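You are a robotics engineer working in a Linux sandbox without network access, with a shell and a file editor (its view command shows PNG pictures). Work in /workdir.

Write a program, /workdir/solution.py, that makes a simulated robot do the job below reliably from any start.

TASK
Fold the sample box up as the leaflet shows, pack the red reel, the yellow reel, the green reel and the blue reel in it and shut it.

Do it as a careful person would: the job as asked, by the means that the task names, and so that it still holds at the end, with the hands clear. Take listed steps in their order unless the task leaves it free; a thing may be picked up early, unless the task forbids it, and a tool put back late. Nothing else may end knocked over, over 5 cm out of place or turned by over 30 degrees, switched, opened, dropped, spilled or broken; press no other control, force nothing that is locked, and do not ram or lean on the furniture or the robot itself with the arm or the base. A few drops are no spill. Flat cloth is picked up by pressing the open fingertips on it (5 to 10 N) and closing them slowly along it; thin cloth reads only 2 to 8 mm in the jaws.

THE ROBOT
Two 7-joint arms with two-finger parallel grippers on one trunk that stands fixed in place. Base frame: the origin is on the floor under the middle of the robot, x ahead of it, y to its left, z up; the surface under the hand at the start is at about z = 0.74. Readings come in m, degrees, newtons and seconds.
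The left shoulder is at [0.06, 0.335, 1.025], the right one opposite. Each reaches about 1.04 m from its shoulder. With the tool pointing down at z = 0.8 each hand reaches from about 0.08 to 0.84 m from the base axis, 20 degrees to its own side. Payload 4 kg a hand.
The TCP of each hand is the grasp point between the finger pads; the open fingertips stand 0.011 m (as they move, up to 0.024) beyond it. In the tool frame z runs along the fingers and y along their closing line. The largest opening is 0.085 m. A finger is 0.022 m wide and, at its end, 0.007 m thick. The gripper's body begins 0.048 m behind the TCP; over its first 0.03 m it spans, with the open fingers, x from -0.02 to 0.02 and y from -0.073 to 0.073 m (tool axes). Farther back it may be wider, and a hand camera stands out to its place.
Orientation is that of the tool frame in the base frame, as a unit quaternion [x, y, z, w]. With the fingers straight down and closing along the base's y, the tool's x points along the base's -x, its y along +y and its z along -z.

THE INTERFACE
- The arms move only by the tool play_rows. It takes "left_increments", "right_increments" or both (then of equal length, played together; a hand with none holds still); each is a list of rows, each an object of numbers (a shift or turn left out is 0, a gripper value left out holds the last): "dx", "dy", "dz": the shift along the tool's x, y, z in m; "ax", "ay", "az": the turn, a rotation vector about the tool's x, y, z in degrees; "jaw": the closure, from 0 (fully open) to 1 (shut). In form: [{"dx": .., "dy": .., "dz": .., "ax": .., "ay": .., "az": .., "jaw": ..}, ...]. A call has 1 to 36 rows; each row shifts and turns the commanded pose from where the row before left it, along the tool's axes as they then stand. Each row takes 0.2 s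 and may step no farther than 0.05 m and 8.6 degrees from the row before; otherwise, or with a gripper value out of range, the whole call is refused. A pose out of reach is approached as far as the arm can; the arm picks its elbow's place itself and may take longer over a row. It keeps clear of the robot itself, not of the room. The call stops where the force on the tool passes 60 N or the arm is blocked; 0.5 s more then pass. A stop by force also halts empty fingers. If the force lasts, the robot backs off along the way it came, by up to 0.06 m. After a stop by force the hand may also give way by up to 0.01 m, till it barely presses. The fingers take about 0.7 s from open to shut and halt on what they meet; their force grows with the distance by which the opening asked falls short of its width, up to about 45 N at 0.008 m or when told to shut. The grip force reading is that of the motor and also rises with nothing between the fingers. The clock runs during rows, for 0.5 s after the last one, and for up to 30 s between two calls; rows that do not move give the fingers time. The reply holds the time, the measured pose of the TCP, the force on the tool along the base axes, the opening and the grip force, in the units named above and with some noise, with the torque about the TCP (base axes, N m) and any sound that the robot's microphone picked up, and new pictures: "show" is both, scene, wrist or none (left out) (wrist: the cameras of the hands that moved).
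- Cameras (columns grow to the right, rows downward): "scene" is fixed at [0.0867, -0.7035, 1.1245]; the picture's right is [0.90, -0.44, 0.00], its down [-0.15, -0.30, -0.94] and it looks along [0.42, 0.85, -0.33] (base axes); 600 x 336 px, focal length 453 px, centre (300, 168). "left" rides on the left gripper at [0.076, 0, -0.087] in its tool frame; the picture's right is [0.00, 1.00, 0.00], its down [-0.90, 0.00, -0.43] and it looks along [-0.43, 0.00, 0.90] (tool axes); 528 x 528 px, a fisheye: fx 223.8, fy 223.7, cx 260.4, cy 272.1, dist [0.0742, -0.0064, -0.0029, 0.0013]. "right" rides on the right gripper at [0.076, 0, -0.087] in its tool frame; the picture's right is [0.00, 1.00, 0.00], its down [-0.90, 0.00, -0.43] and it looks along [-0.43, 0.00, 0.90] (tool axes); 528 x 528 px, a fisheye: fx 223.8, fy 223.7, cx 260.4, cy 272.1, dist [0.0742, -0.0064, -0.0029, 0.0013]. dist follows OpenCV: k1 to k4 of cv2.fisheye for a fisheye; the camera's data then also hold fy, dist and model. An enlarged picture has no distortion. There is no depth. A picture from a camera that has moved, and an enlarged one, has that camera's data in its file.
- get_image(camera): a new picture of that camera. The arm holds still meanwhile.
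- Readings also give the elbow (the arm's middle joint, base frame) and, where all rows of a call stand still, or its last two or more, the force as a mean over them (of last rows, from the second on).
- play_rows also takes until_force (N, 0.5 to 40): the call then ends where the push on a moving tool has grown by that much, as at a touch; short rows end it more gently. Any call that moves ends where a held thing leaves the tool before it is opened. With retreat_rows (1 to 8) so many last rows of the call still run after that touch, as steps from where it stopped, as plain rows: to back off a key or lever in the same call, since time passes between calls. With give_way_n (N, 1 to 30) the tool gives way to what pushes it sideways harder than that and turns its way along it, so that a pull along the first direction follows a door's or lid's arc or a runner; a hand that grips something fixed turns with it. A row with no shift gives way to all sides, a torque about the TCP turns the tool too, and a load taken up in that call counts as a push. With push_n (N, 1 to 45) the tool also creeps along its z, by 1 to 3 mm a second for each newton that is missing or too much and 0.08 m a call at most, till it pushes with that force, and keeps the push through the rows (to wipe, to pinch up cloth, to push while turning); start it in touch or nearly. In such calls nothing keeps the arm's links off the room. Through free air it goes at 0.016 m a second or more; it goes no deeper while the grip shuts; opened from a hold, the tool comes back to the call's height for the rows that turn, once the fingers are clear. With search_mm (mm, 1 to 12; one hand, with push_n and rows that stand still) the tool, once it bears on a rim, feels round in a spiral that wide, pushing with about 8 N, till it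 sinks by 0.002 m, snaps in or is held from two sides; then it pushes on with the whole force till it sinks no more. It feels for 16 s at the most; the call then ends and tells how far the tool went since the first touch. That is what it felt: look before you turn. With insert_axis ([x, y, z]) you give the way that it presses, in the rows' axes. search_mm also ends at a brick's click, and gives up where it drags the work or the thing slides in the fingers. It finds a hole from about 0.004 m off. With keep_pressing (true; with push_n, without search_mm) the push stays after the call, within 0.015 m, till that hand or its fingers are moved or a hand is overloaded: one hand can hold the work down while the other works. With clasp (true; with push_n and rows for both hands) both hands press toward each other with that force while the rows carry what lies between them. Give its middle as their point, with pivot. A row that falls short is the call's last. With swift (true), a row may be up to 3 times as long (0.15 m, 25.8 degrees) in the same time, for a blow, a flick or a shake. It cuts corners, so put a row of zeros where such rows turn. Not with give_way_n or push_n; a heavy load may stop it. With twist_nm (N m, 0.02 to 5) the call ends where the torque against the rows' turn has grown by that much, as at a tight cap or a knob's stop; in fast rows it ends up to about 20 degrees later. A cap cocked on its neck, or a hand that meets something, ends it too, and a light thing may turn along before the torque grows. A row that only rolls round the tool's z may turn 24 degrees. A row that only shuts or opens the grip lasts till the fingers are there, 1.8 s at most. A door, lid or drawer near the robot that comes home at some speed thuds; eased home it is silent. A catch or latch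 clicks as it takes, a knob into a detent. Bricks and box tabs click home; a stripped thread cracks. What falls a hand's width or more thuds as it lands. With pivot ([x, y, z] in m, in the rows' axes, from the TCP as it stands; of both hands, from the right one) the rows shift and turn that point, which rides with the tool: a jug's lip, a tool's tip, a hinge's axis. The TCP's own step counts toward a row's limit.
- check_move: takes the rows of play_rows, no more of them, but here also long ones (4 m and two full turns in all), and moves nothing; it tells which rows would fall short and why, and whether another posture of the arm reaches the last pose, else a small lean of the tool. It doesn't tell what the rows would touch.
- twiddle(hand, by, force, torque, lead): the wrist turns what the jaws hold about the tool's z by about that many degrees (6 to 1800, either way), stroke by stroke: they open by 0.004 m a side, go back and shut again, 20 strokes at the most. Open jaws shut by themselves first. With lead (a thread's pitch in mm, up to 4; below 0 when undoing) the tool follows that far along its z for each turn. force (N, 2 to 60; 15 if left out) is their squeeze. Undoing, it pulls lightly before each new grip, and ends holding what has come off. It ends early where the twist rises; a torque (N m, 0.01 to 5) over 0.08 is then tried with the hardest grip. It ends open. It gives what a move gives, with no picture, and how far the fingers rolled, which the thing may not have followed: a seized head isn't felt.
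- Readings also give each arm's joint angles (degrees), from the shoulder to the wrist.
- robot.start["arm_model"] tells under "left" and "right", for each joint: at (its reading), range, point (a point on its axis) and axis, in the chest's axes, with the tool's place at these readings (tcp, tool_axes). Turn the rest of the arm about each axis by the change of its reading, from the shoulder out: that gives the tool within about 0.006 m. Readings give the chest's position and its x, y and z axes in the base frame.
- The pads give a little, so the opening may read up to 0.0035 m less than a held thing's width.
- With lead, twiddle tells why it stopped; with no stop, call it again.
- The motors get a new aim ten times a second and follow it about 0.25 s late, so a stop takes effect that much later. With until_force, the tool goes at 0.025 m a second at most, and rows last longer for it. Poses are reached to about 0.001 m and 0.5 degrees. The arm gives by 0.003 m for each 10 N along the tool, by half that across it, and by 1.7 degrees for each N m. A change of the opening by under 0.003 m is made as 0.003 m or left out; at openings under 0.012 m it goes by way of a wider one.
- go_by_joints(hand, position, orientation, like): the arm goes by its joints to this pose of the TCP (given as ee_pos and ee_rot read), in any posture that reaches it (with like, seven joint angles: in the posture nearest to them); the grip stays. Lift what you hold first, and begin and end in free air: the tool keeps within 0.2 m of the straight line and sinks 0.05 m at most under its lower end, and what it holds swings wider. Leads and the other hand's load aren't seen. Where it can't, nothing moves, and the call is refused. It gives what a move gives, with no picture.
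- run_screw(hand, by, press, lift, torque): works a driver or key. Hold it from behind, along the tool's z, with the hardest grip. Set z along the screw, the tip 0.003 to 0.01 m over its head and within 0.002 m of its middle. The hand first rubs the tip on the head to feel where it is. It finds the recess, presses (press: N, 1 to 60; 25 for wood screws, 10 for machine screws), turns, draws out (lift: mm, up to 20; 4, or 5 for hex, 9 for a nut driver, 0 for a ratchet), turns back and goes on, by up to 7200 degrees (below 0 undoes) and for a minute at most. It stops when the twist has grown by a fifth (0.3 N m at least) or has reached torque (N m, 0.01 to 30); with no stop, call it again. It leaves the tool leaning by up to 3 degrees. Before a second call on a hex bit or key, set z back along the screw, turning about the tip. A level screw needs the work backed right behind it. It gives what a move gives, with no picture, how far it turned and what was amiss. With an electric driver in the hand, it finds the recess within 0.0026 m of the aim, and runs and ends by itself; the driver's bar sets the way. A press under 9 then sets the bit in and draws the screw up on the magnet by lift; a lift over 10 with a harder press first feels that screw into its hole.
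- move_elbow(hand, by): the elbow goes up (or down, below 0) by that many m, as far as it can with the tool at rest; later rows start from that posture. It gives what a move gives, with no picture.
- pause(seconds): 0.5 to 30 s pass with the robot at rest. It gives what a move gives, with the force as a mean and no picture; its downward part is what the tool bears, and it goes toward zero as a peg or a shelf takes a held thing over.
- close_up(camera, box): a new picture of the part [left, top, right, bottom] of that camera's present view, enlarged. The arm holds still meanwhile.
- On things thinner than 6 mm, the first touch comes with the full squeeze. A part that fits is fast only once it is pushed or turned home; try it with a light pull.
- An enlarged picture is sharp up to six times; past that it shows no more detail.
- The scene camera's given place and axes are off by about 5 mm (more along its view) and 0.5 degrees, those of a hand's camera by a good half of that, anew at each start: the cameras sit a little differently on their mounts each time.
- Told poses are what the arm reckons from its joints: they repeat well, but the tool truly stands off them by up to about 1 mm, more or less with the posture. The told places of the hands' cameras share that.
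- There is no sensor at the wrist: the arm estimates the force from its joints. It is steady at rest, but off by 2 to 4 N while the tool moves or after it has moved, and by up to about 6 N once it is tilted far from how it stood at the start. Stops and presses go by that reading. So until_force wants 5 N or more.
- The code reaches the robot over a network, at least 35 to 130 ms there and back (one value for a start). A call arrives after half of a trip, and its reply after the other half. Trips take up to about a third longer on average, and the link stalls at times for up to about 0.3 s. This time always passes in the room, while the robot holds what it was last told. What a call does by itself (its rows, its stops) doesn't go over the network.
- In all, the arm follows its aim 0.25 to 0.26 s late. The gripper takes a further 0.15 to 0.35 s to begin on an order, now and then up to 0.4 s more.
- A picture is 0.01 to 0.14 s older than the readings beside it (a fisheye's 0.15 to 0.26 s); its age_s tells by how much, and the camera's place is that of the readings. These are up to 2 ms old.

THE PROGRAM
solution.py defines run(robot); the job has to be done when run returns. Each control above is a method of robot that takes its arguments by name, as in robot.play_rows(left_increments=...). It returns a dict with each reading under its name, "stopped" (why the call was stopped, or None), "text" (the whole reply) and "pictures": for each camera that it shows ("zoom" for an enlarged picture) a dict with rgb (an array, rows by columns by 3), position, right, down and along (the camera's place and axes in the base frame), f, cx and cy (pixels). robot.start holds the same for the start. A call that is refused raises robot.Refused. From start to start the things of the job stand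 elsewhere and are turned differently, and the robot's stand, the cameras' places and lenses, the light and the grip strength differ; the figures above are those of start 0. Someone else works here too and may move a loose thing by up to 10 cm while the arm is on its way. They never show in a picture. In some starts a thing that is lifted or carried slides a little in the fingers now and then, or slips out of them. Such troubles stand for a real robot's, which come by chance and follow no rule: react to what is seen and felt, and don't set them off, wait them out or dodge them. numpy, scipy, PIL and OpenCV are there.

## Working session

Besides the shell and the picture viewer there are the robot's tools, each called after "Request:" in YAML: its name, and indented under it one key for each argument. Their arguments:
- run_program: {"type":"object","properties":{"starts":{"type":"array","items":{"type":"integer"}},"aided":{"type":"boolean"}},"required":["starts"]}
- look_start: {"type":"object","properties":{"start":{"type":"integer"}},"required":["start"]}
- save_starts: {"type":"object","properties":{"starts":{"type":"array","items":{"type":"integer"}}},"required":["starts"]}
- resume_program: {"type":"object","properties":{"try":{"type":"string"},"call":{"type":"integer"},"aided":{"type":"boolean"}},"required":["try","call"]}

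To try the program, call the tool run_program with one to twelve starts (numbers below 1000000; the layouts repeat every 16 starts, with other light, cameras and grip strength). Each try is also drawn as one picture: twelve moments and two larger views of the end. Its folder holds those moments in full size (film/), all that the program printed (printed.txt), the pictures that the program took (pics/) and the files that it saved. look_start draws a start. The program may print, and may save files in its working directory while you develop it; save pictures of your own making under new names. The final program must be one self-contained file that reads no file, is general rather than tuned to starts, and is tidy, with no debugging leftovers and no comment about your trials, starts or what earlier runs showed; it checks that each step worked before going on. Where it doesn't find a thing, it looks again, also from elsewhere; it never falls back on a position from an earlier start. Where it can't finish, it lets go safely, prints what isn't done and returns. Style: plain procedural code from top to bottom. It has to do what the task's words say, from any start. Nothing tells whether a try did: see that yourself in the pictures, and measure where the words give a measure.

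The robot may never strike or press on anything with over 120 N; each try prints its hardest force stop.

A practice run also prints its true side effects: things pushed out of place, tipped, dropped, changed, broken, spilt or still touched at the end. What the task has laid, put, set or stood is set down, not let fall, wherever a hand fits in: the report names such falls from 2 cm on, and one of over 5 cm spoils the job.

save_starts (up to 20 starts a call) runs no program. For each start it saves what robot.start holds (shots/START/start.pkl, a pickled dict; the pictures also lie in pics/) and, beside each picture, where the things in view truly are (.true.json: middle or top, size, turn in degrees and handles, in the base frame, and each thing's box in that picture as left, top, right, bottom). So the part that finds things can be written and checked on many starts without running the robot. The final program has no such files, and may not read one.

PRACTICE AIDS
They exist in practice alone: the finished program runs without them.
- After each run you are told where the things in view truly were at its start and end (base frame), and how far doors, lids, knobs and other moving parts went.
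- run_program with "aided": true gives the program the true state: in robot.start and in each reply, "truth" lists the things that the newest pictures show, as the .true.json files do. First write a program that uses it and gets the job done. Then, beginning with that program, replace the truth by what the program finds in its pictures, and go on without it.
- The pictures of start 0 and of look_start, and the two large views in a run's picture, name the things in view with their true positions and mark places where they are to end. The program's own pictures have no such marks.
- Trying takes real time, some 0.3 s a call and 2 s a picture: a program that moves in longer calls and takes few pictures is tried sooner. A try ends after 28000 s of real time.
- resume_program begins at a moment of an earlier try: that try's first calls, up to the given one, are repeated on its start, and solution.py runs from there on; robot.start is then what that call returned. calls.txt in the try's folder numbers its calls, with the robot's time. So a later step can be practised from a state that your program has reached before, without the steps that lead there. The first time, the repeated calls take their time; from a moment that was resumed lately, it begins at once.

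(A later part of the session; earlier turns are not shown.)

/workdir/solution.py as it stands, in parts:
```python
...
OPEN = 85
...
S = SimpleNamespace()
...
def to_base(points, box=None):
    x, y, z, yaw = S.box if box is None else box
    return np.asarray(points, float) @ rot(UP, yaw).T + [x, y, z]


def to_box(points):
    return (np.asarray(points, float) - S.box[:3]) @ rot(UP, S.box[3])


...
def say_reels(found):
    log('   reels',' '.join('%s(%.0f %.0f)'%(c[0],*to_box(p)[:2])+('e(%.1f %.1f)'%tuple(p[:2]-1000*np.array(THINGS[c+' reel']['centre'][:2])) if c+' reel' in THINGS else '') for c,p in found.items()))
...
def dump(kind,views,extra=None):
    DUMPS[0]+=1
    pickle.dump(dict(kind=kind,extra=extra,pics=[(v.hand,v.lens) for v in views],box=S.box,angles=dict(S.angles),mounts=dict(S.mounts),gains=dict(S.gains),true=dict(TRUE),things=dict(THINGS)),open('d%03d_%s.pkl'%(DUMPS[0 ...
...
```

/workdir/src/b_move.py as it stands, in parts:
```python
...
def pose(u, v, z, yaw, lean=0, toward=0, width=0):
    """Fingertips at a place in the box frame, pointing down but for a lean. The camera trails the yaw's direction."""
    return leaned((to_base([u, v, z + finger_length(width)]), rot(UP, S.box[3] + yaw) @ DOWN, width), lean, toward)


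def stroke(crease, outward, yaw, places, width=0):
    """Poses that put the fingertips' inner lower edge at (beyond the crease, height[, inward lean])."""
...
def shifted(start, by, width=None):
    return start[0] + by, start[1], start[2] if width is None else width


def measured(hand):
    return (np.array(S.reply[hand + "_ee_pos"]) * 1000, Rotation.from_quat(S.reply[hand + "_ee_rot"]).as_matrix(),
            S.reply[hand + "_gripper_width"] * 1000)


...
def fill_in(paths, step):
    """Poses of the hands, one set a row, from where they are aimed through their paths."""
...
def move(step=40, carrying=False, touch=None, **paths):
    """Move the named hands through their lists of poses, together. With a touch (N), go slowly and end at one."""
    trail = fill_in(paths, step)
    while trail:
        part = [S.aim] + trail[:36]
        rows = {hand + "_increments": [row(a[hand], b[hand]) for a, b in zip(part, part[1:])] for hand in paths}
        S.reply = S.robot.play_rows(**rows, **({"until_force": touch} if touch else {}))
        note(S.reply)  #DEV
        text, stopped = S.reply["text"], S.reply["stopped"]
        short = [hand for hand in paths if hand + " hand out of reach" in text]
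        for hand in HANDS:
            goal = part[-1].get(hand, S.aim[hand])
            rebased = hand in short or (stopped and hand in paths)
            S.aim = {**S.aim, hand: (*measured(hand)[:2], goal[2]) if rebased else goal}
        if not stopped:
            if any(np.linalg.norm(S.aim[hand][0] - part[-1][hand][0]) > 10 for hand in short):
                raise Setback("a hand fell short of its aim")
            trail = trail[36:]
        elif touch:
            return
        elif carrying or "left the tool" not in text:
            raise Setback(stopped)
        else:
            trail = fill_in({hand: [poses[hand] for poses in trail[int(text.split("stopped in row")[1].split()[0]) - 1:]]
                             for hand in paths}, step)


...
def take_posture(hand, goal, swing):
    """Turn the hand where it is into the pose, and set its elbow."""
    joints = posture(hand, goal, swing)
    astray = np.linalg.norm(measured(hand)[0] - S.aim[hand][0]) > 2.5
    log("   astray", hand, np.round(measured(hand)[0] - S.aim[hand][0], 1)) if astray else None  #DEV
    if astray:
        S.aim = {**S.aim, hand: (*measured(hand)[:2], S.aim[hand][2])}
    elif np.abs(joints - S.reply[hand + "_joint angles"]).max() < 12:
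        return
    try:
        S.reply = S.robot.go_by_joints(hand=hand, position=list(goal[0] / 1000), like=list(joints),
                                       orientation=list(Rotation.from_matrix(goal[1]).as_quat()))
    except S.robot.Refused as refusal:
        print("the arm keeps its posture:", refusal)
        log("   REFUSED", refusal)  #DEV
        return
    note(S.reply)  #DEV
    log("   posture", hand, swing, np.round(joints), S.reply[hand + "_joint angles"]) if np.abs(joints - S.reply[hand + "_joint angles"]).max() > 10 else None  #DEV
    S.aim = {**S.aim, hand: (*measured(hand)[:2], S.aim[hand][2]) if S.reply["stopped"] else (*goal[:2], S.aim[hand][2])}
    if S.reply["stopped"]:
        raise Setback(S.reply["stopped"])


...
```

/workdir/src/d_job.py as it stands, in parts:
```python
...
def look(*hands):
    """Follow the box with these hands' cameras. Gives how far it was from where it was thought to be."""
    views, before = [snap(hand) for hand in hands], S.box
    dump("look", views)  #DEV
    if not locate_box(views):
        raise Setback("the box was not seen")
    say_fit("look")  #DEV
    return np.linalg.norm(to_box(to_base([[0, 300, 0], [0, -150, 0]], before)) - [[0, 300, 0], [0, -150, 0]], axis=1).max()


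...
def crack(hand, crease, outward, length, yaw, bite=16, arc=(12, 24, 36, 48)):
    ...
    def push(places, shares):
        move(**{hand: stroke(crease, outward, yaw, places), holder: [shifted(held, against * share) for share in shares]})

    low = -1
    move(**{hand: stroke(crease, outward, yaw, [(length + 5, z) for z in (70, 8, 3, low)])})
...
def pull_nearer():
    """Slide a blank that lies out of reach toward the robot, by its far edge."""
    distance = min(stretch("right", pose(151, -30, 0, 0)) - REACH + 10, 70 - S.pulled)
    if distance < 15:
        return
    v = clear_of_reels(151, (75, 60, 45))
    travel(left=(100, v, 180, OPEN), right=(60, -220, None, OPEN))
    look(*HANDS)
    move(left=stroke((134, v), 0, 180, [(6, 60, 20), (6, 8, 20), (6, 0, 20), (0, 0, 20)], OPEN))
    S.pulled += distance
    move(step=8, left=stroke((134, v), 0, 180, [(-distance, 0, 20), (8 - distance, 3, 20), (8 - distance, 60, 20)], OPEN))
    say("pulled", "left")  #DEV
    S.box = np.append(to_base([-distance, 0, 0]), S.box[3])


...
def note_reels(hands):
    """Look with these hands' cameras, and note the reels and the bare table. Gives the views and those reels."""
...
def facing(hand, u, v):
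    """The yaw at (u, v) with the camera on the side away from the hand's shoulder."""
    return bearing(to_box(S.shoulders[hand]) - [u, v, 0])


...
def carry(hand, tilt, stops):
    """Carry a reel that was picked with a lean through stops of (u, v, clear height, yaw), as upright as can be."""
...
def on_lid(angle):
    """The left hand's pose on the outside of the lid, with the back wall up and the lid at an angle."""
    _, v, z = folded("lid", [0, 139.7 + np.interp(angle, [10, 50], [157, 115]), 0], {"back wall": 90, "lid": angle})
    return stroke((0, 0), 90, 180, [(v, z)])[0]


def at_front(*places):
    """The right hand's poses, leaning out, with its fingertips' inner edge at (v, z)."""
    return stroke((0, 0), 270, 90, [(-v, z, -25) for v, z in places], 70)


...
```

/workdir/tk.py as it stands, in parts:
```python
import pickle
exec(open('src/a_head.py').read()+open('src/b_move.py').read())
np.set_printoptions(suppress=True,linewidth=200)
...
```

```bash
cd /workdir && sed -n 380,760p src/d_job.py; cat src/z_dev.py
```

```text
    angles = np.linspace(S.angles["back wall"] - 5, 91, 12)
    take_places("left", (0, 350), grip, (180, yaw), 10, yaw + 180, 35, [behind_lid(angle) for angle in angles[::2]])
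    move(left=[behind_lid(angles[0], 25)] + [behind_lid(angle) for angle in angles])
    say("wall up", "left")  #DEV
    wait(10)
    move(left=[behind_lid(angle) for angle in np.linspace(91, 30, 9)] + [behind_lid(30, 25)])
    S.angles["back wall"] = 38
    say(" rel", "left")  #DEV


def back_wall_is_up():
    """Nothing holds the back wall till the lid is shut, so it sinks back to less than half way."""
    return inspect(180, ["back wall"]) >= 29


# ---------------------------------------------------------------- packing

def note_reels(hands):
    """Look with these hands' cameras, and note the reels and the bare table. Gives the views and those reels."""
    views = [snap(hand) for hand in hands]
    found = find_reels(views)
    for view in views:
        map_table(view, found)
    say_reels(found)  #DEV
    return views, found


def look_for_reel(colour):
    """Look over the table, from one place after another, till the reel is seen."""
    for u, yaw, lean in ((110, 180, 20), (100, 180, 0), (0, 0, 0), (LANE, 140, 20), (-60, 180, 0)):
        height = max(safe_height(), 200)
        travel(height, left=(u, 190, yaw, OPEN), right=(u, -110, -yaw, OPEN))
        move(**{hand: [leaned(S.aim[hand], lean, 180)] * 3 for hand in HANDS})
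        views, found = note_reels(HANDS)
        dump("reels", views, colour)  #DEV
        locate_box(views)
        S.reels.update(found)
        if colour in found:
            return
    raise Unfinished(f"the {colour} reel was not found")


def reel_place(colour):
    """Where the reel's underside is, in the box frame."""
    u, v, _ = to_box(S.reels[colour])
    return u, v, CARD * (max(abs(u), abs(v)) < 85)


def is_inside(colour):
    return colour in S.reels and np.abs(reel_place(colour)[:2]).max() < 63


def places_taken(colour):
    """Where the other reels lie in the box, or are to lie."""
    return np.array([reel_place(name)[:2] if is_inside(name) else spot for name, spot in REEL_SPOTS.items()
                     if name != colour])


def is_packed(colour):
    """The reel lies in the box and leaves room for those to come."""
    spots = [spot for name, spot in REEL_SPOTS.items() if not is_inside(name)]
    return is_inside(colour) and all(np.linalg.norm(np.subtract(reel_place(colour)[:2], spot)) > 52 for spot in spots)


def obstacles(colour):
    """Points on the raised parts of the box and on the other reels."""
    points = [to_base(folded(name, rim(name, 8)[0], S.angles)) for name in PANELS]
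    points += [[reel + REEL_RADIUS * flat(angle) for angle in range(0, 360, 15)]
               for name, reel in S.reels.items() if name != colour]
    points = np.vstack(points)
    return points[points[:, 2] > TABLE + 10]


def hand_parts(width):
    """Boxes round half of a hand, by their corners: toward the camera, out along the closing line, back from the tips."""
    finger = (-TIP, width / 2, 0), (TIP, width / 2 + 11, 38)
    knuckle = (-20, 0, 38), (20, width / 2 + 14, 50)
    links = (-20, 0, 50), (20, width / 2 + 31, 90)
    body = (-62, 0, 90), (100, 45, 220)
    return np.array([finger, knuckle, links, body])


def crowding(goal, points):
    """By how much the hand lacks a safe gap to the points, on its way straight down to this pose."""
    tcp, axes, width = goal
    local = (points - tcp - np.array([0, 15, 30, 50, 75, 100, 130])[:, None, None] * UP) @ axes
    local = np.stack([local[..., 0], np.abs(local[..., 1]), finger_length(width) - local[..., 2]], -1)
    return max(5 - min(np.maximum(low - local, local - high).max(axis=-1).min() for low, high in hand_parts(width)), 0)


def trespass(goal, room):
    """By how much the hand lacks a safe gap to what else stands on the table. Its high body may jut over a little."""
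    tcp, axes, width = goal
    shares = np.mgrid[0:1:3j, 0:1:2j, 0:1:2j].reshape(3, -1).T
    local = np.array([low + (high - low) * shares for low, high in hand_parts(width)])
    points = tcp + (np.hstack([local * [1, 1, -1], local * [1, -1, -1]]) + finger_length(width) * UP) @ axes.T
    gaps = sample(room, (points - S.cells[0, 0])[..., :2] / CELL).min(axis=1)
    return max(10 - gaps[:-1].min(), 0) + max(-12 - gaps[-1], 0) / 3


def facing(hand, u, v):
    """The yaw at (u, v) with the camera on the side away from the hand's shoulder."""
    return bearing(to_box(S.shoulders[hand]) - [u, v, 0])


def at_reel(u, v, z, yaw, lean, width=2 * REEL_RADIUS):
    """The pose with the fingers round a reel whose underside is at z, leaning away from the hand's camera."""
    return pose(u, v, z + 3 + TIP * abs(unit(lean)[1]), yaw, lean, yaw, width)


def choose_grasp(hand, colour):
    """The yaw and the lean that reach the reel with room to spare, and the gate: where to leave the lane for it."""
    (u, v, z), points, room = reel_place(colour), obstacles(colour), room_on_table()
    gates = [(min(u, LANE), v + max(u - LANE, 0) * slope) for slope in (0, -0.3, 0.3, -0.6, 0.6)]

    def way_cost(yaw, lean, gate):
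        way = np.linspace((u, v, lean), (*gate, 0), 5)
        return (2 * max(trespass(at_reel(u, v, z, yaw, lean, ROUND_REEL), room) for u, v, lean in way)
                + 0.05 * abs(gate[1] - v))

    def cost(grasp):
        goal = at_reel(u, v, z, *grasp, ROUND_REEL)
        too_far = max(stretch(hand, shifted(goal, 75 * UP)) - REACH - 10, 0)
        return (3 * crowding(goal, points) + too_far + min(way_cost(*grasp, gate) for gate in gates)
                + 0.05 * abs(grasp[0] - usual) + 0.2 * abs(grasp[1]))

    usual = facing(hand, u, v)
    grasp = min(((usual + turn, lean) for turn in range(-90, 91, 15) for lean in range(-15, 41, 5)), key=cost)
    log("   grasp", colour, hand, np.round([u, v]), "turn %.0f lean %.0f cost %.1f" % (grasp[0] - usual, grasp[1], cost(grasp)), np.round(min(gates, key=lambda gate: way_cost(*grasp, gate))))  #DEV
    return *grasp, min(gates, key=lambda gate: way_cost(*grasp, gate))


def choose_place(hand, colour):
    """The place near the reel's spot, and the yaw, that leave room for the reel and the fingers."""
    spot, taken, points = REEL_SPOTS[colour], places_taken(colour), obstacles(colour)
    usual = (*spot, facing(hand, 0, 0))

    def cost(place):
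        u, v, yaw = place
        overlap = max(2 * REEL_RADIUS + 6 - np.linalg.norm(taken - [u, v], axis=1).min(), 0)
        tight = crowding(at_reel(u, v, CARD, yaw, 0, ROUND_REEL - 4), points)
        return 3 * (overlap + tight) + np.abs(np.subtract(place, usual)) @ [0.3, 0.3, 0.03]

    shifts = range(-15, 16, 5)
    place = min(((spot[0] + du, spot[1] + dv, usual[2] + turn) for du in shifts for dv in shifts
                 for turn in range(-75, 76, 15)), key=cost)
    log("   place", colour, np.round(place), "turn %.0f cost %.1f" % (place[2] - usual[2], cost(place)))  #DEV
    return place


def holds_reel(hand):
    return S.aim[hand][2] == ON_REEL and abs(measured(hand)[2] - 2 * REEL_RADIUS) < 5


def check_hold(hand):
    if not holds_reel(hand):
        raise Setback("the reel is not in the fingers")


def pick_reel(hand, colour, yaw, lean, gate):
    """Come down on the reel from over the gate, looking on the way, and take it."""
    u, v, z = reel_place(colour)
    travel(safe_height(), {hand: [at_reel(u, v, z, yaw, lean)]},
           **{hand: (*gate, yaw, ROUND_REEL), other(hand): (0, 300 if hand == "right" else -280, 0, OPEN)})
    for height in (75, 28):
        move(**{hand: [at_reel(u, v, z + height, yaw, lean, ROUND_REEL)] * 3})
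        views, found = note_reels([hand])
        dump("reel", views, colour)  #DEV
        if colour not in found or np.linalg.norm(found[colour] - S.reels[colour]) > 15:
            move(**{hand: [at_reel(u, v, z + 75, yaw, lean, ROUND_REEL), at_reel(*gate, safe_height(), yaw, lean / 2)]})
            raise Setback(f"the {colour} reel is not where it was")
        S.reels[colour] = found[colour]
        u, v, z = reel_place(colour)
    grip = at_reel(u, v, z, yaw, lean)
    move(step=5, touch=10, **{hand: [shifted(grip, height * UP, ROUND_REEL) for height in (25, 0, 0)]})
    if np.linalg.norm(measured(hand)[0] - grip[0]) > 6:
        raise Setback("a finger came down on something")
    move(**{hand: [shifted(S.aim[hand], 0, ON_REEL)]})
    say("grip %s" % colour, hand)  #DEV
    check_hold(hand)


def carry(hand, tilt, stops):
    """Carry a reel that was picked with a lean through stops of (u, v, clear height, yaw), as upright as can be."""
    poses = []
    for u, v, z, yaw in stops:
        lean = next((lean for lean in range(40) if stretch(hand, at_reel(u, v, z, yaw, lean)) < REACH + 10), 40)
        droop = (REEL_RADIUS + TIP) * abs(unit(tilt - lean)[1])
        poses.append(shifted(at_reel(u, v, z + droop, yaw, lean), 0, ON_REEL))
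    move(step=25, carrying=True, **{hand: poses})
    say("carry", hand)  #DEV
    check_hold(hand)


def pack_reel(colour):
    """Carry the reel low, round the raised lid and over the side, and set it down on the floor of the box."""
    hand = min(HANDS, key=lambda hand: stretch(hand, pose(*reel_place(colour), 0)))
    yaw, lean, gate = choose_grasp(hand, colour)
    pick_reel(hand, colour, yaw, lean, gate)
    u, v, inside = reel_place(colour)
    del S.reels[colour]
    move(step=10, carrying=True, **{hand: [shifted(S.aim[hand], 32 * UP)]})
    if not inside:
        sign, entry = np.copysign(1, u), np.clip(gate[1], -30, 10)
        carry(hand, lean, [(sign * LANE, gate[1], 32, yaw)]
              + [(sign * LANE, v, 32, facing(hand, sign * LANE, v)) for v in (gate[1], entry)])
        look(*HANDS)
        carry(hand, lean, [(sign * u, entry, z, facing(hand, sign * u, entry)) for u, z in ((135, 61), (48, 61), (25, 35))])
    u, v, yaw = choose_place(hand, colour)
    carry(hand, lean, [(u, v, 35, yaw)] * 2)
    drop = fingertips(hand)[2] - CARD - 2
    move(step=5, touch=12, **{hand: [shifted(S.aim[hand], -drop * UP)] * 2})
    say("down", hand)  #DEV
    move(**{hand: [shifted(S.aim[hand], 0, ROUND_REEL - 4)]})
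    move(step=25, **{hand: [shifted(S.aim[hand], 50 * UP)] + [shifted(S.aim[hand], 110 * UP, OPEN)] * 3})
    views, found = note_reels([hand])
    dump("packed", views, colour)  #DEV
    locate_box(views)
    S.reels.update(found)
    if not is_packed(colour):
        raise Setback(f"the {colour} reel is not seen in its place")


def pack_reels(attempt):
    S.reels = {colour: S.reels[colour] for colour in REEL_SPOTS if is_inside(colour)}
    for colour in REEL_SPOTS:
        if colour not in S.reels:
            look_for_reel(colour)
        if not is_packed(colour):
            pack_reel(colour)


def reels_are_packed():
    view = view_from(0, 0)
    if not locate_box([view]):
        raise Setback("the box was not seen")
    S.reels = find_reels([view])
    say_reels(S.reels)  #DEV
    return all(is_packed(colour) for colour in REEL_SPOTS)


# ---------------------------------------------------------------- shutting

def on_lid(angle):
    """The left hand's pose on the outside of the lid, with the back wall up and the lid at an angle."""
    _, v, z = folded("lid", [0, 139.7 + np.interp(angle, [10, 50], [157, 115]), 0], {"back wall": 90, "lid": angle})
    return stroke((0, 0), 90, 180, [(v, z)])[0]


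def at_front(*places):
    """The right hand's poses, leaning out, with its fingertips' inner edge at (v, z)."""
    return stroke((0, 0), 270, 90, [(-v, z, -25) for v, z in places], 70)


def lower_lid():
    """Pin the front wall, push the back wall up again and bring the lid down till the wings have entered."""
    angles = np.linspace(S.angles["back wall"] - 5, 89, 9)
    press("right", 0, -97, 90, 25, 270, 16, level=47, width=70)
    move(left=[behind_lid(angles[0], 25)] + [behind_lid(angle) for angle in angles])
    say("wall up", "left")  #DEV
    move(left=[on_lid(angle) for angle in (10, 20, 30, 38, 45, 55)])
    S.angles.update({"back wall": 88, "lid": 55})
    say("lid55", "left")  #DEV
    let_up()


def tuck_flap():
    """Push the flap's edge in behind the front wall as the lid comes down."""
    move(right=at_front((-118, 66)))
    move(left=[on_lid(angle) for angle in (S.angles["lid"] - 5, 65, 73)])
    move(right=at_front((-105, 60), (-97, 57), (-90, 55), (-84, 54.5), (-79, 54.5), (-75, 54.5)))
    say("guide", "right")  #DEV
    move(left=[on_lid(angle) for angle in (76, 79, 82)])
    say("lid82", "left")  #DEV
    move(right=at_front((-90, 58), (-110, 80), (-160, 130)))


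def shut_lid(attempt):
    started = S.angles["lid"] > 40
    work = {"left": [on_lid(angle) for angle in (10, 50, 90)], "right": at_front((-86, 55)) + [pose(0, -97, 55, 90, 12, 270)]}
    travel(safe_height(), work, left=(0, 100 if started else 340, 180, 0), right=(0, -190 if started else -60, 90, 70))
    if look(*HANDS) > 25:
        raise Setback("the box has moved")
    if not started:
        lower_lid()
    if S.angles["lid"] < 80:
        tuck_flap()
    move(left=[on_lid(angle) for angle in (82, 85, 88, 90, 92, 94, 96)])
    say("home", "left")  #DEV
    wait(10)
    move(step=5, left=[shifted(S.aim["left"], 25 * UP)])
    S.angles.update({"back wall": 88, "lid": 70, "flap": 85})


def lid_is_shut():
    shapes = [{"back wall": 88, "lid": angle} for angle in range(92, 30, -4)]
    inspect_shape(-80, -20, 90, shapes + [{"back wall": angle, "lid": 0} for angle in range(25, 90, 5)])
    return S.angles["lid"] >= 88


# ---------------------------------------------------------------- the job

def let_go():
    """Set down or release whatever is in the fingers, and draw the hands back, up and apart."""
    for hand in list(S.pressing):
        try_move(step=10, **{hand: [S.pressing.pop(hand)]})
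    for hand in filter(holds_reel, HANDS):
        try_move(step=5, touch=8, **{hand: [shifted(S.aim[hand], -fingertips(hand)[2] * UP)]})
    try_move(**{hand: [shifted(S.aim[hand], 0, np.clip(measured(hand)[2] + 12, 15, OPEN))] * 4 for hand in HANDS})
    lacks = {hand: max(safe_height() - fingertips(hand)[2], 0) for hand in HANDS}
    try_move(**{hand: [shifted(S.aim[hand], -S.aim[hand][1][:, 2] * min(lacks[hand], 60))] for hand in HANDS})
    apart = max(APART - (S.aim["left"][0] - S.aim["right"][0])[1], 0) / 2 * flat(90)
    try_move(**{hand: [upright(hand, safe_height()), shifted(upright(hand, safe_height()), sign * apart)]
                for hand, sign in zip(HANDS, (1, -1))})


def recover():
    """After a setback: let go and find the box anew."""
    for yaw in (0, 180, 90, 0):
        let_go()
        try:
            if not S.surveyed or locate_box(overview((yaw,))):
                return
        except Setback as trouble:
            print("setback:", trouble)
            log("SETBACK in recover", trouble)  #DEV
    raise Unfinished("the box was lost from sight")


def persist(act, check, tries):
    """Do a step, again if need be, till its check is passed."""
    for attempt in range(tries + 1):
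        try:
            if attempt and check():
                return
            if attempt < tries:
                act(attempt)
        except Setback as trouble:
            print("setback:", trouble)
            log("SETBACK", trouble)  #DEV
            recover()
    raise Unfinished("a step kept failing")


def run(robot):
    S.robot, S.reply = robot, robot.start
    S.aim = {hand: (*measured(hand)[:2], OPEN) for hand in HANDS}
    chest, chest_axes = np.array(robot.start["chest position"]), np.array(robot.start["chest axes"])
    S.shoulders = {hand: 1000 * (chest + robot.start["arm_model"][hand]["point"][1] @ chest_axes) for hand in HANDS}
    S.box = np.array([450.0, 0.0, TABLE, 0.0])
    S.angles = dict.fromkeys(PANELS, 0.0)
    S.cells = table_grid(np.array([600, 0, TABLE]), 600, CELL)
    S.bare = np.zeros(S.cells.shape[:2], bool)
    S.pressing, S.surveyed, S.pulled = {}, False, 0
    steps = [("find the blank", survey, lambda: S.surveyed, 4),
             ("fold the sides up", fold_sides, sides_are_up, 6),
             ("fold the ears in", fold_ears, ears_are_in, 5),
             ("lock the front wall", fold_front_wall, front_wall_is_locked, 5),
             ("fold the lid's wings and flap", fold_lid_parts, lid_parts_are_up, 6),
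             ("raise the back wall", fold_back_wall, back_wall_is_up, 4),
             ("pack the reels", pack_reels, reels_are_packed, 12),
             ("shut the lid", shut_lid, lid_is_shut, 5)]
    steps = dev_steps(steps)  #DEV
    try:
        while steps:
            dev_stage(steps[0][1])  #DEV
            persist(*steps[0][1:])
            steps.pop(0)
        print("The box is folded, packed and shut.")
        log("DONE", {ABBR[n]: a for n, a in TRUE.items() if n != "box"})  #DEV
    except Unfinished as reason:
        log("UNFINISHED", reason)  #DEV
        print(f"Stopped: {reason}. Not done: " + "; ".join(step[0] for step in steps))
        let_go()


import pickle, os, time
VERBOSE=False
SHORT={'right side':'far side','left side':'near side','right front ear':'far front ear','left front ear':'near front ear','right back ear':'far back ear','left back ear':'near back ear','front wall':'front wall','wall top':'wall top','inner wall':'inner wall','back wall':'back wall','lid':'lid','lid flap':'flap','right lid wing':'far wing','left lid wing':'near wing'}
ABBR={n:''.join(w[0] for w in n.split()).upper() for n in SHORT.values()}; ABBR.update({'far wing':'FWG','near wing':'NWG','lid':'LID','flap':'FLAP'})
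TRUE={}; LAST={}; THINGS={}
def arm_at(hand, joints):
    """The TCP, the tool's axes, and how far the elbow is swung outward from straight up, at these joint angles."""
    model, chest = S.robot.start["arm_model"][hand], np.array(S.robot.start["chest axes"]).T
    axes, origin, points = chest, np.array(S.robot.start["chest position"]), []
    for at, point, axis, angle in zip(model["at"], model["point"], model["axis"], joints):
        points.append(origin + axes @ point)
        axes = axes @ rot(axis, angle - at)
        origin = points[-1] - axes @ point
    upper, line = points[3] - points[1], points[5] - points[1]
    outward = np.cross(UP, line) * (1 if hand == "left" else -1)
    upward = np.cross(line, np.cross(UP, line)) / np.linalg.norm(line)
    swing = np.degrees(np.arctan2(upper @ outward, upper @ upward))
    return 1000 * (origin + axes @ model["tcp"]), axes @ np.array(model["tool_axes"]).T, swing


def log(*a):
    with open('log.txt','a') as f: print(*a,file=f)
def note_truth(r):
    for t in r.get('truth',[]):
        THINGS[t['name']]=t
        n=t['name'][11:]
        if t['name'].startswith('sample box') and n in SHORT: TRUE[SHORT[n]]=t['now']
        if t['name']=='sample box': TRUE['box']=np.array([*(np.array(t['centre'])*1000),t['yaw']])
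def changes():
    s=''
    for n,a in TRUE.items():
        if n=='box':
            if n not in LAST or np.abs(a-LAST[n]).max()>1.1: s+=' box(%.0f %.0f %.0f %.0f)'%tuple(a); LAST[n]=a
        elif abs(a-LAST.get(n,0))>=1.5: s+=' %s=%.0f'%(ABBR[n],a); LAST[n]=a
    return s
def say(tag,h):
    r=S.reply; w=r[h+'_gripper_width']*1000
    log('%s %s(%.1f %.1f %.1f) F(%.0f %.0f %.0f) j6=%.0f sw=%.0f'%(tag,h[0].upper(),*fingertips(h),*(force(h)@rot(UP,S.box[3])),r[h+'_joint angles'][5],arm_at(h,r[h+'_joint angles'])[2])+(' w%.0f'%w if 1.5<w<80 else '')+changes())
def say_fit(tag,names=()):
    e=S.box-TRUE.get('box',S.box)
    log('%s fit %d/%d %.2f err(%.1f %.1f %.1f)'%(tag,*S.last_fit,e[0],e[1],e[3]),' '.join('%s:%.0f/%.0f'%(ABBR[n],S.angles[n],TRUE.get(n,-99)) for n in names),changes())
def say_reels(found):
    log('   reels',' '.join('%s(%.0f %.0f)'%(c[0],*to_box(p)[:2])+('e(%.1f %.1f)'%tuple(p[:2]-1000*np.array(THINGS[c+' reel']['centre'][:2])) if c+' reel' in THINGS else '') for c,p in found.items()))
def note(r):
    note_truth(r)
    extra=[l for l in r['text'].split('\n') if not l.startswith(('t:','left_','right_','chest','left joints','right joints','stops so','picture','scene','left:','right:','truth')) and 'as much as was asked' not in l and l.strip()]
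    if extra: log('   #t%.0f'%r['t'],[e[:170] for e in extra])
DUMPS=[0]
def dump(kind,views,extra=None):
    DUMPS[0]+=1
    pickle.dump(dict(kind=kind,extra=extra,pics=[(v.hand,v.lens) for v in views],box=S.box,angles=dict(S.angles),mounts=dict(S.mounts),gains=dict(S.gains),true=dict(TRUE),things=dict(THINGS)),open('d%03d_%s.pkl'%(DUMPS[0],kind),'wb'))
def dev_stage(step):
    log('==',step.__name__,'t=%.0f'%S.reply['t'])
    pickle.dump({k:v for k,v in vars(S).items() if k not in('robot','reply','cells','bare')},open('state_%s.pkl'%step.__name__,'wb'))
def dev_steps(steps):
    names=[s[1].__name__ for s in steps]
    if RESUME:
        vars(S).update(pickle.loads(RESUME[1])); steps=steps[names.index(RESUME[0]):]; names=names[names.index(RESUME[0]):]
    return steps[:names.index(UNTIL)+1] if UNTIL else steps
```

```bash
cd /workdir && for d in runs/067_*; do echo "=== $d"; grep -E "grasp|place|down|astray|SETBACK|REFUSED|DONE|UNFIN|posture|#t" $d/log.txt | cut -c1-190 | grep -v click | head -40; done
```

```text
=== runs/067_start21
   grasp red left [247. 220.] turn 0 lean 0 cost 0.0 [185. 220.]
SETBACK the red reel is not where it was
   grasp red left [191. 223.] turn 0 lean 0 cost 0.0 [185. 223.]
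   place red [ 32.  33. 111.] turn 0 cost 0.0
down L(32.7 33.1 6.0) F(-0 1 3) j6=56 sw=38 w54
   grasp yellow left [207. 125.] turn 0 lean 0 cost 0.0 [185. 125.]
   place yellow [-32.  33. 140.] turn 30 cost 0.9
down L(-31.8 32.8 6.6) F(-1 3 5) j6=50 sw=31 w54
   grasp green right [198.  48.] turn 0 lean 0 cost 0.0 [185.  48.]
   place green [  32.  -31. -115.] turn 45 cost 1.3
down R(32.3 -31.1 6.3) F(0 0 5) j6=46 sw=38 w54
   grasp blue right [182. -83.] turn 0 lean 0 cost 0.0 [182. -83.]
   place blue [ -32.  -31. -130.] turn 30 cost 6.1
down R(-31.9 -30.9 6.1) F(0 1 5) j6=37 sw=32 w54
   #t916 ['stopped in row 2 (right hand): the held thing left the tool; the commanded pose is now the measured one']
DONE {'LID': 94.2, 'FW': 89.4, 'WT': 90.4, 'FWG': 95.9, 'FFE': 89.6, 'BW': 87.5, 'IW': 88.8, 'FS': 89.7, 'FBE': 89.4, 'NWG': 93.3, 'NS': 90.2, 'NBE': 89.4, 'NFE': 89.6, 'FLAP': 85.5}
=== runs/067_start24
   #t126 ['stopped in row 3 (right hand): the held thing left the tool; the commanded pose is now the measured one']
   grasp red left [280. 212.] turn 45 lean 0 cost 2.2 [185. 212.]
   place red [ 32.  33. 125.] turn 0 cost 0.0
down L(32.5 32.8 6.4) F(-1 0 4) j6=53 sw=42 w54
   grasp yellow right [ 184. -221.] turn 0 lean 0 cost 0.0 [ 184. -221.]
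   place yellow [ -32.   33. -141.] turn 0 cost 0.0
down R(-31.5 33.4 5.9) F(1 3 3) j6=44 sw=33 w54
   grasp green right [230.  -3.] turn 0 lean 0 cost 0.0 [185.  -3.]
   place green [  32.  -31. -111.] turn 30 cost 0.9
down R(32.4 -30.7 6.5) F(1 1 3) j6=51 sw=42 w54
   grasp blue right [203. -83.] turn 0 lean 0 cost 0.0 [185. -83.]
   place blue [ -32.  -31. -141.] turn 0 cost 5.4
down R(-31.5 -30.8 6.4) F(-1 1 4) j6=40 sw=32 w54
   #t865 ['stopped in row 2 (right hand): the held thing left the tool; the commanded pose is now the measured one']
DONE {'FFE': 89.6, 'FWG': 96.0, 'IW': 88.1, 'FBE': 89.5, 'WT': 91.0, 'FW': 89.4, 'LID': 94.6, 'BW': 87.5, 'FLAP': 85.1, 'FS': 91.1, 'NBE': 89.4, 'NS': 89.7, 'NFE': 89.6, 'NWG': 94.0}
=== runs/067_start25
   grasp red left [315. 160.] turn 0 lean 0 cost 0.0 [185. 160.]
   place red [ 32.  33. 102.] turn 0 cost 0.0
down L(32.5 33.2 10.8) F(1 2 2) j6=60 sw=39 w53
   grasp yellow left [269.  -1.] turn 0 lean 5 cost 1.0 [185.  -1.]
   place yellow [-32.  33. 148.] turn 45 cost 1.3
down L(-31.9 32.0 7.4) F(0 3 6) j6=53 sw=30 w54
   grasp green right [248. -87.] turn 0 lean 5 cost 1.0 [185. -87.]
   place green [  32.  -31. -120.] turn 60 cost 1.8
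down R(32.6 -30.7 8.6) F(-4 -1 10) j6=54 sw=41 w54
   grasp blue right [ 186. -181.] turn 0 lean 0 cost 0.0 [ 185. -181.]
   place blue [ -32.  -31. -225.] turn -45 cost 2.0
down R(-31.4 -31.6 6.4) F(-2 -1 6) j6=35 sw=19 w54
   #t878 ['stopped in row 2 (right hand): the held thing left the tool; the commanded pose is now the measured one']
DONE {'FW': 89.4, 'WT': 89.7, 'IW': 89.4, 'FFE': 89.6, 'FWG': 95.3, 'FBE': 89.5, 'NFE': 89.6, 'FS': 90.6, 'LID': 94.3, 'BW': 87.5, 'FLAP': 85.4, 'NWG': 93.6, 'NS': 91.2, 'NBE': 89.5}
=== runs/067_start27
   grasp red left [179. 340.] turn 0 lean 0 cost 0.0 [179. 340.]
   place red [ 32.  33. 146.] turn 0 cost 0.0
down L(31.6 32.9 6.1) F(0 1 3) j6=54 sw=35 w54
   grasp yellow left [270. 223.] turn 0 lean 15 cost 3.0 [185. 223.]
   place yellow [-32.  33. 147.] turn 0 cost 0.0
down L(-31.8 32.7 15.1) F(-0 0 2) j6=48 sw=32 w54
   grasp green right [186. -40.] turn 0 lean 0 cost 0.0 [185. -40.]
   place green [  32.  -31. -113.] turn 15 cost 0.4
down R(31.9 -30.8 6.4) F(-2 -2 4) j6=47 sw=37 w54
   grasp blue right [361. -52.] turn 0 lean 5 cost 1.0 [185. -52.]
   place blue [ -37.  -31. -128.] turn 0 cost 2.1
down R(-36.9 -31.0 8.7) F(-2 -4 9) j6=40 sw=31 w54
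   #t879 ['stopped in row 2 (right hand): the held thing left the tool; the commanded pose is now the measured one']
DONE {'LID': 93.5, 'FW': 89.4, 'WT': 89.2, 'FWG': 95.9, 'BW': 87.4, 'FFE': 89.6, 'IW': 89.9, 'FS': 89.8, 'FBE': 89.4, 'NWG': 93.4, 'FLAP': 86.2, 'NBE': 89.4, 'NS': 89.6, 'NFE': 89.6}
=== runs/067_start29
   grasp red left [209. 331.] turn 0 lean 15 cost 3.4 [185. 324.]
   place red [ 32.  33. 138.] turn 0 cost 0.0
down L(32.2 32.7 14.4) F(-0 -0 -0) j6=50 sw=31 w53
   grasp yellow left [226. 175.] turn 0 lean 0 cost 0.0 [185. 175.]
   place yellow [-32.  33. 138.] turn 0 cost 0.0
down L(-32.5 33.0 5.6) F(-0 0 4) j6=42 sw=28 w54
   grasp green left [ 88. 372.] turn -30 lean 0 cost 1.8 [ 88. 372.]
   place green [ 32. -31.  93.] turn -45 cost 1.3
down L(30.9 -30.4 6.2) F(-0 -1 4) j6=57 sw=40 w54
   grasp blue right [262.  82.] turn 0 lean 0 cost 0.4 [185.  82.]
   place blue [ -32.  -31. -128.] turn 0 cost 4.7
down R(-32.5 -31.5 6.2) F(1 -0 3) j6=36 sw=30 w54
   #t860 ['stopped in row 2 (right hand): the held thing left the tool; the commanded pose is now the measured one']
DONE {'LID': 92.9, 'FW': 89.4, 'WT': 91.6, 'FWG': 96.0, 'FFE': 89.6, 'BW': 87.4, 'IW': 87.6, 'FS': 90.4, 'FBE': 89.4, 'NWG': 93.2, 'NBE': 89.5, 'NS': 91.2, 'NFE': 89.6, 'FLAP': 86.7}
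=== runs/067_start30
   grasp red left [264. 378.] turn 0 lean 0 cost 0.0 [185. 378.]
   place red [ 32.  33. 142.] turn 0 cost 0.0
down L(31.0 32.2 6.8) F(-2 -1 4) j6=50 sw=33 w54
   grasp yellow left [209. 191.] turn 0 lean 0 cost 0.0 [185. 191.]
   place yellow [-32.  33. 141.] turn 0 cost 0.0
down L(-32.6 32.6 5.7) F(0 -1 2) j6=44 sw=31 w53
   grasp green left [207.  93.] turn 0 lean 0 cost 0.0 [185.  93.]
   place green [ 32. -31. 111.] turn -30 cost 0.9
down L(31.9 -31.2 6.5) F(-0 -1 4) j6=59 sw=41 w54
   grasp blue right [195. -10.] turn 0 lean 0 cost 0.0 [185. -10.]
   place blue [ -37.  -31. -131.] turn 0 cost 3.9
down R(-37.3 -31.0 6.3) F(3 2 5) j6=40 sw=31 w54
   #t854 ['stopped in row 2 (right hand): the held thing left the tool; the commanded pose is now the measured one']
DONE {'LID': 93.1, 'FW': 89.4, 'WT': 90.3, 'FWG': 94.8, 'BW': 87.4, 'FFE': 89.6, 'IW': 88.8, 'FS': 90.7, 'FBE': 89.5, 'NWG': 94.1, 'NBE': 89.4, 'NS': 89.7, 'NFE': 89.6, 'FLAP': 86.6}
=== runs/067_start32
   grasp red left [177. 221.] turn 0 lean 0 cost 0.0 [177. 221.]
   place red [ 32.  33. 119.] turn 0 cost 0.2
down L(32.6 32.5 6.3) F(1 2 4) j6=50 sw=35 w54
   grasp yellow left [228.  78.] turn 0 lean 5 cost 1.1 [185.  78.]
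   place yellow [-32.  33. 133.] turn 15 cost 0.4
down L(-30.6 32.8 8.5) F(-0 0 3) j6=44 sw=30 w54
   grasp green right [213. -17.] turn 30 lean 0 cost 1.5 [185. -17.]
   place green [  32.  -31. -118.] turn 30 cost 0.9
down R(31.6 -30.7 6.4) F(-1 -1 5) j6=42 sw=32 w54
   grasp blue right [ 193. -140.] turn 0 lean 5 cost 1.0 [ 185. -140.]
   place blue [ -32.  -31. -133.] turn 15 cost 2.1
down R(-31.8 -30.7 8.3) F(-0 0 9) j6=32 sw=25 w54
   #t850 ['stopped in row 2 (right hand): the held thing left the tool; the commanded pose is now the measured one']
DONE {'LID': 93.8, 'FW': 89.4, 'WT': 90.6, 'FWG': 95.2, 'FFE': 89.6, 'BW': 87.5, 'IW': 88.5, 'FS': 90.9, 'FBE': 89.5, 'NWG': 94.5, 'NS': 89.8, 'NBE': 89.4, 'NFE': 89.6, 'FLAP': 85.9}
=== runs/067_start36
   grasp red left [224. 203.] turn 0 lean 0 cost 0.0 [185. 203.]
SETBACK the red reel is not where it was
   grasp red left [283. 230.] turn 0 lean 0 cost 0.0 [185. 230.]
   place red [32. 33. 99.] turn -15 cost 0.4
down L(31.9 32.4 6.0) F(-1 0 2) j6=57 sw=40 w53
   grasp yellow left [322. 170.] turn -45 lean 0 cost 2.2 [185. 170.]
   place yellow [-32.  33. 144.] turn 30 cost 0.9
down L(-31.6 33.4 6.8) F(-0 2 3) j6=44 sw=20 w54
   grasp green left [245.  79.] turn 0 lean 0 cost 0.0 [185.  79.]
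   place green [ 32. -31. 100.] turn -15 cost 0.4
down L(31.9 -30.7 6.4) F(-0 0 0) j6=58 sw=31 w54
   grasp blue right [216. -78.] turn 0 lean 0 cost 0.0 [185. -78.]
   place blue [ -37.  -31. -127.] turn 30 cost 4.8
down R(-36.5 -30.9 11.0) F(1 0 1) j6=38 sw=32 w53
   #t949 ['stopped in row 2 (right hand): the held thing left the tool; the commanded pose is now the measured one']
DONE {'FW': 89.4, 'LID': 93.9, 'WT': 90.3, 'FWG': 95.7, 'BW': 87.5, 'IW': 88.8, 'FFE': 89.6, 'FBE': 89.5, 'FS': 90.7, 'NWG': 94.2, 'NS': 89.7, 'NBE': 89.4, 'NFE': 89.6, 'FLAP': 85.8}
```

```bash
cd /workdir; ls runs | tail -12
```

```text
066_start27
066_start28
066_start30
066_start31
067_start21
067_start24
067_start25
067_start27
067_start29
067_start30
067_start32
067_start36
```

```bash
cd /workdir && python - <<'E'
import re
p='src/d_job.py'; s=open(p).read()
s=s.replace('''    say_reels(found)  #DEV
    return views, found
''','''    say_reels(found)  #DEV
    dump("reels", views)  #DEV
    return views, found
''')
s=s.replace('''        dump("reels", views, colour)  #DEV
''','')
s=s.replace('''        views, found = note_reels([hand])
        dump("reel", views, colour)  #DEV
''','''        _, found = note_reels([hand])
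''')
s=s.replace('''    dump("packed", views, colour)  #DEV
''','')
open(p,'w').write(s)
E
./mk2 final && wc -l solution.py && awk 'length>120{print FILENAME": "FNR": "length}' solution.py; python -m pyflakes solution.py 2>&1 | head; grep -n -E "DEV|log\(|say\(|truth|dump" solution.py
```

```text
1350 solution.py
solution.py: 262: 121
solution.py: 292: 121
solution.py: 679: 123
solution.py: 735: 122
solution.py: 813: 122
solution.py: 1070: 122
solution.py: 1198: 124
solution.py: 1263: 126
python3.13: No module named pyflakes
376:    counts, edges, _ = np.histogram2d(*np.log(lit[:, ::2] / lit[:, 1:2]).T, bins=160, range=[[-0.8, 0.8]] * 2)
557:    level = np.log(cv2.GaussianBlur(view.rgb.mean(axis=2), (0, 0), 0.7) + 10)
625:    level = np.log(cv2.GaussianBlur(view.rgb, (0, 0), 1.5) + 5)
```

```bash
cd /workdir && python - <<'E'
def sub(p,*pairs):
    s=open(p).read()
    for a,b in pairs:
        assert s.count(a)==1,(p,a,s.count(a))
        s=s.replace(a,b)
    open(p,'w').write(s)
sub('src/b_move.py',
('''            trail = fill_in({hand: [poses[hand] for poses in trail[int(text.split("stopped in row")[1].split()[0]) - 1:]]
                             for hand in paths}, step)
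''','''            played = int(text.split("stopped in row")[1].split()[0]) - 1
            trail = fill_in({hand: [poses[hand] for poses in trail[played:]] for hand in paths}, step)
'''),
('''    S.aim = {**S.aim, hand: (*measured(hand)[:2], S.aim[hand][2]) if S.reply["stopped"] else (*goal[:2], S.aim[hand][2])}
''','''    reached = measured(hand) if S.reply["stopped"] else goal
    S.aim = {**S.aim, hand: (*reached[:2], S.aim[hand][2])}
'''))
sub('src/d_job.py',
('''    return np.linalg.norm(to_box(to_base([[0, 300, 0], [0, -150, 0]], before)) - [[0, 300, 0], [0, -150, 0]], axis=1).max()
''','''    ends = [[0, 300, 0], [0, -150, 0]]
    return np.linalg.norm(to_base(ends, before) - to_base(ends), axis=1).max()
'''),
('''        move(**{hand: stroke(crease, outward, yaw, places), holder: [shifted(held, against * share) for share in shares]})
''','''        move(**{hand: stroke(crease, outward, yaw, places),
                holder: [shifted(held, against * share) for share in shares]})
'''),
('''    move(step=8, left=stroke((134, v), 0, 180, [(-distance, 0, 20), (8 - distance, 3, 20), (8 - distance, 60, 20)], OPEN))
''','''    places = [(-distance, 0, 20), (8 - distance, 3, 20), (8 - distance, 60, 20)]
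    move(step=8, left=stroke((134, v), 0, 180, places, OPEN))
'''),
('''    """Boxes round half of a hand, by their corners: toward the camera, out along the closing line, back from the tips."""
''','''    """Boxes round half of a hand, by their corners: toward the camera, along the closing line, back from the tips."""
'''),
('''        carry(hand, lean, [(sign * u, entry, z, facing(hand, sign * u, entry)) for u, z in ((135, 61), (48, 61), (25, 35))])
''','''        carry(hand, lean, [(sign * u, entry, z, facing(hand, sign * u, entry))
                           for u, z in ((135, 61), (48, 61), (25, 35))])
'''),
('''    work = {"left": [on_lid(angle) for angle in (10, 50, 90)], "right": at_front((-86, 55)) + [pose(0, -97, 55, 90, 12, 270)]}
''','''    work = {"left": [on_lid(angle) for angle in (10, 50, 90)],
            "right": at_front((-86, 55)) + [pose(0, -97, 55, 90, 12, 270)]}
'''))
E
./mk2 final && awk 'length>120{print FILENAME": "FNR": "length}' solution.py; cp -r src src_bak_068
```

```text
(no output)
```

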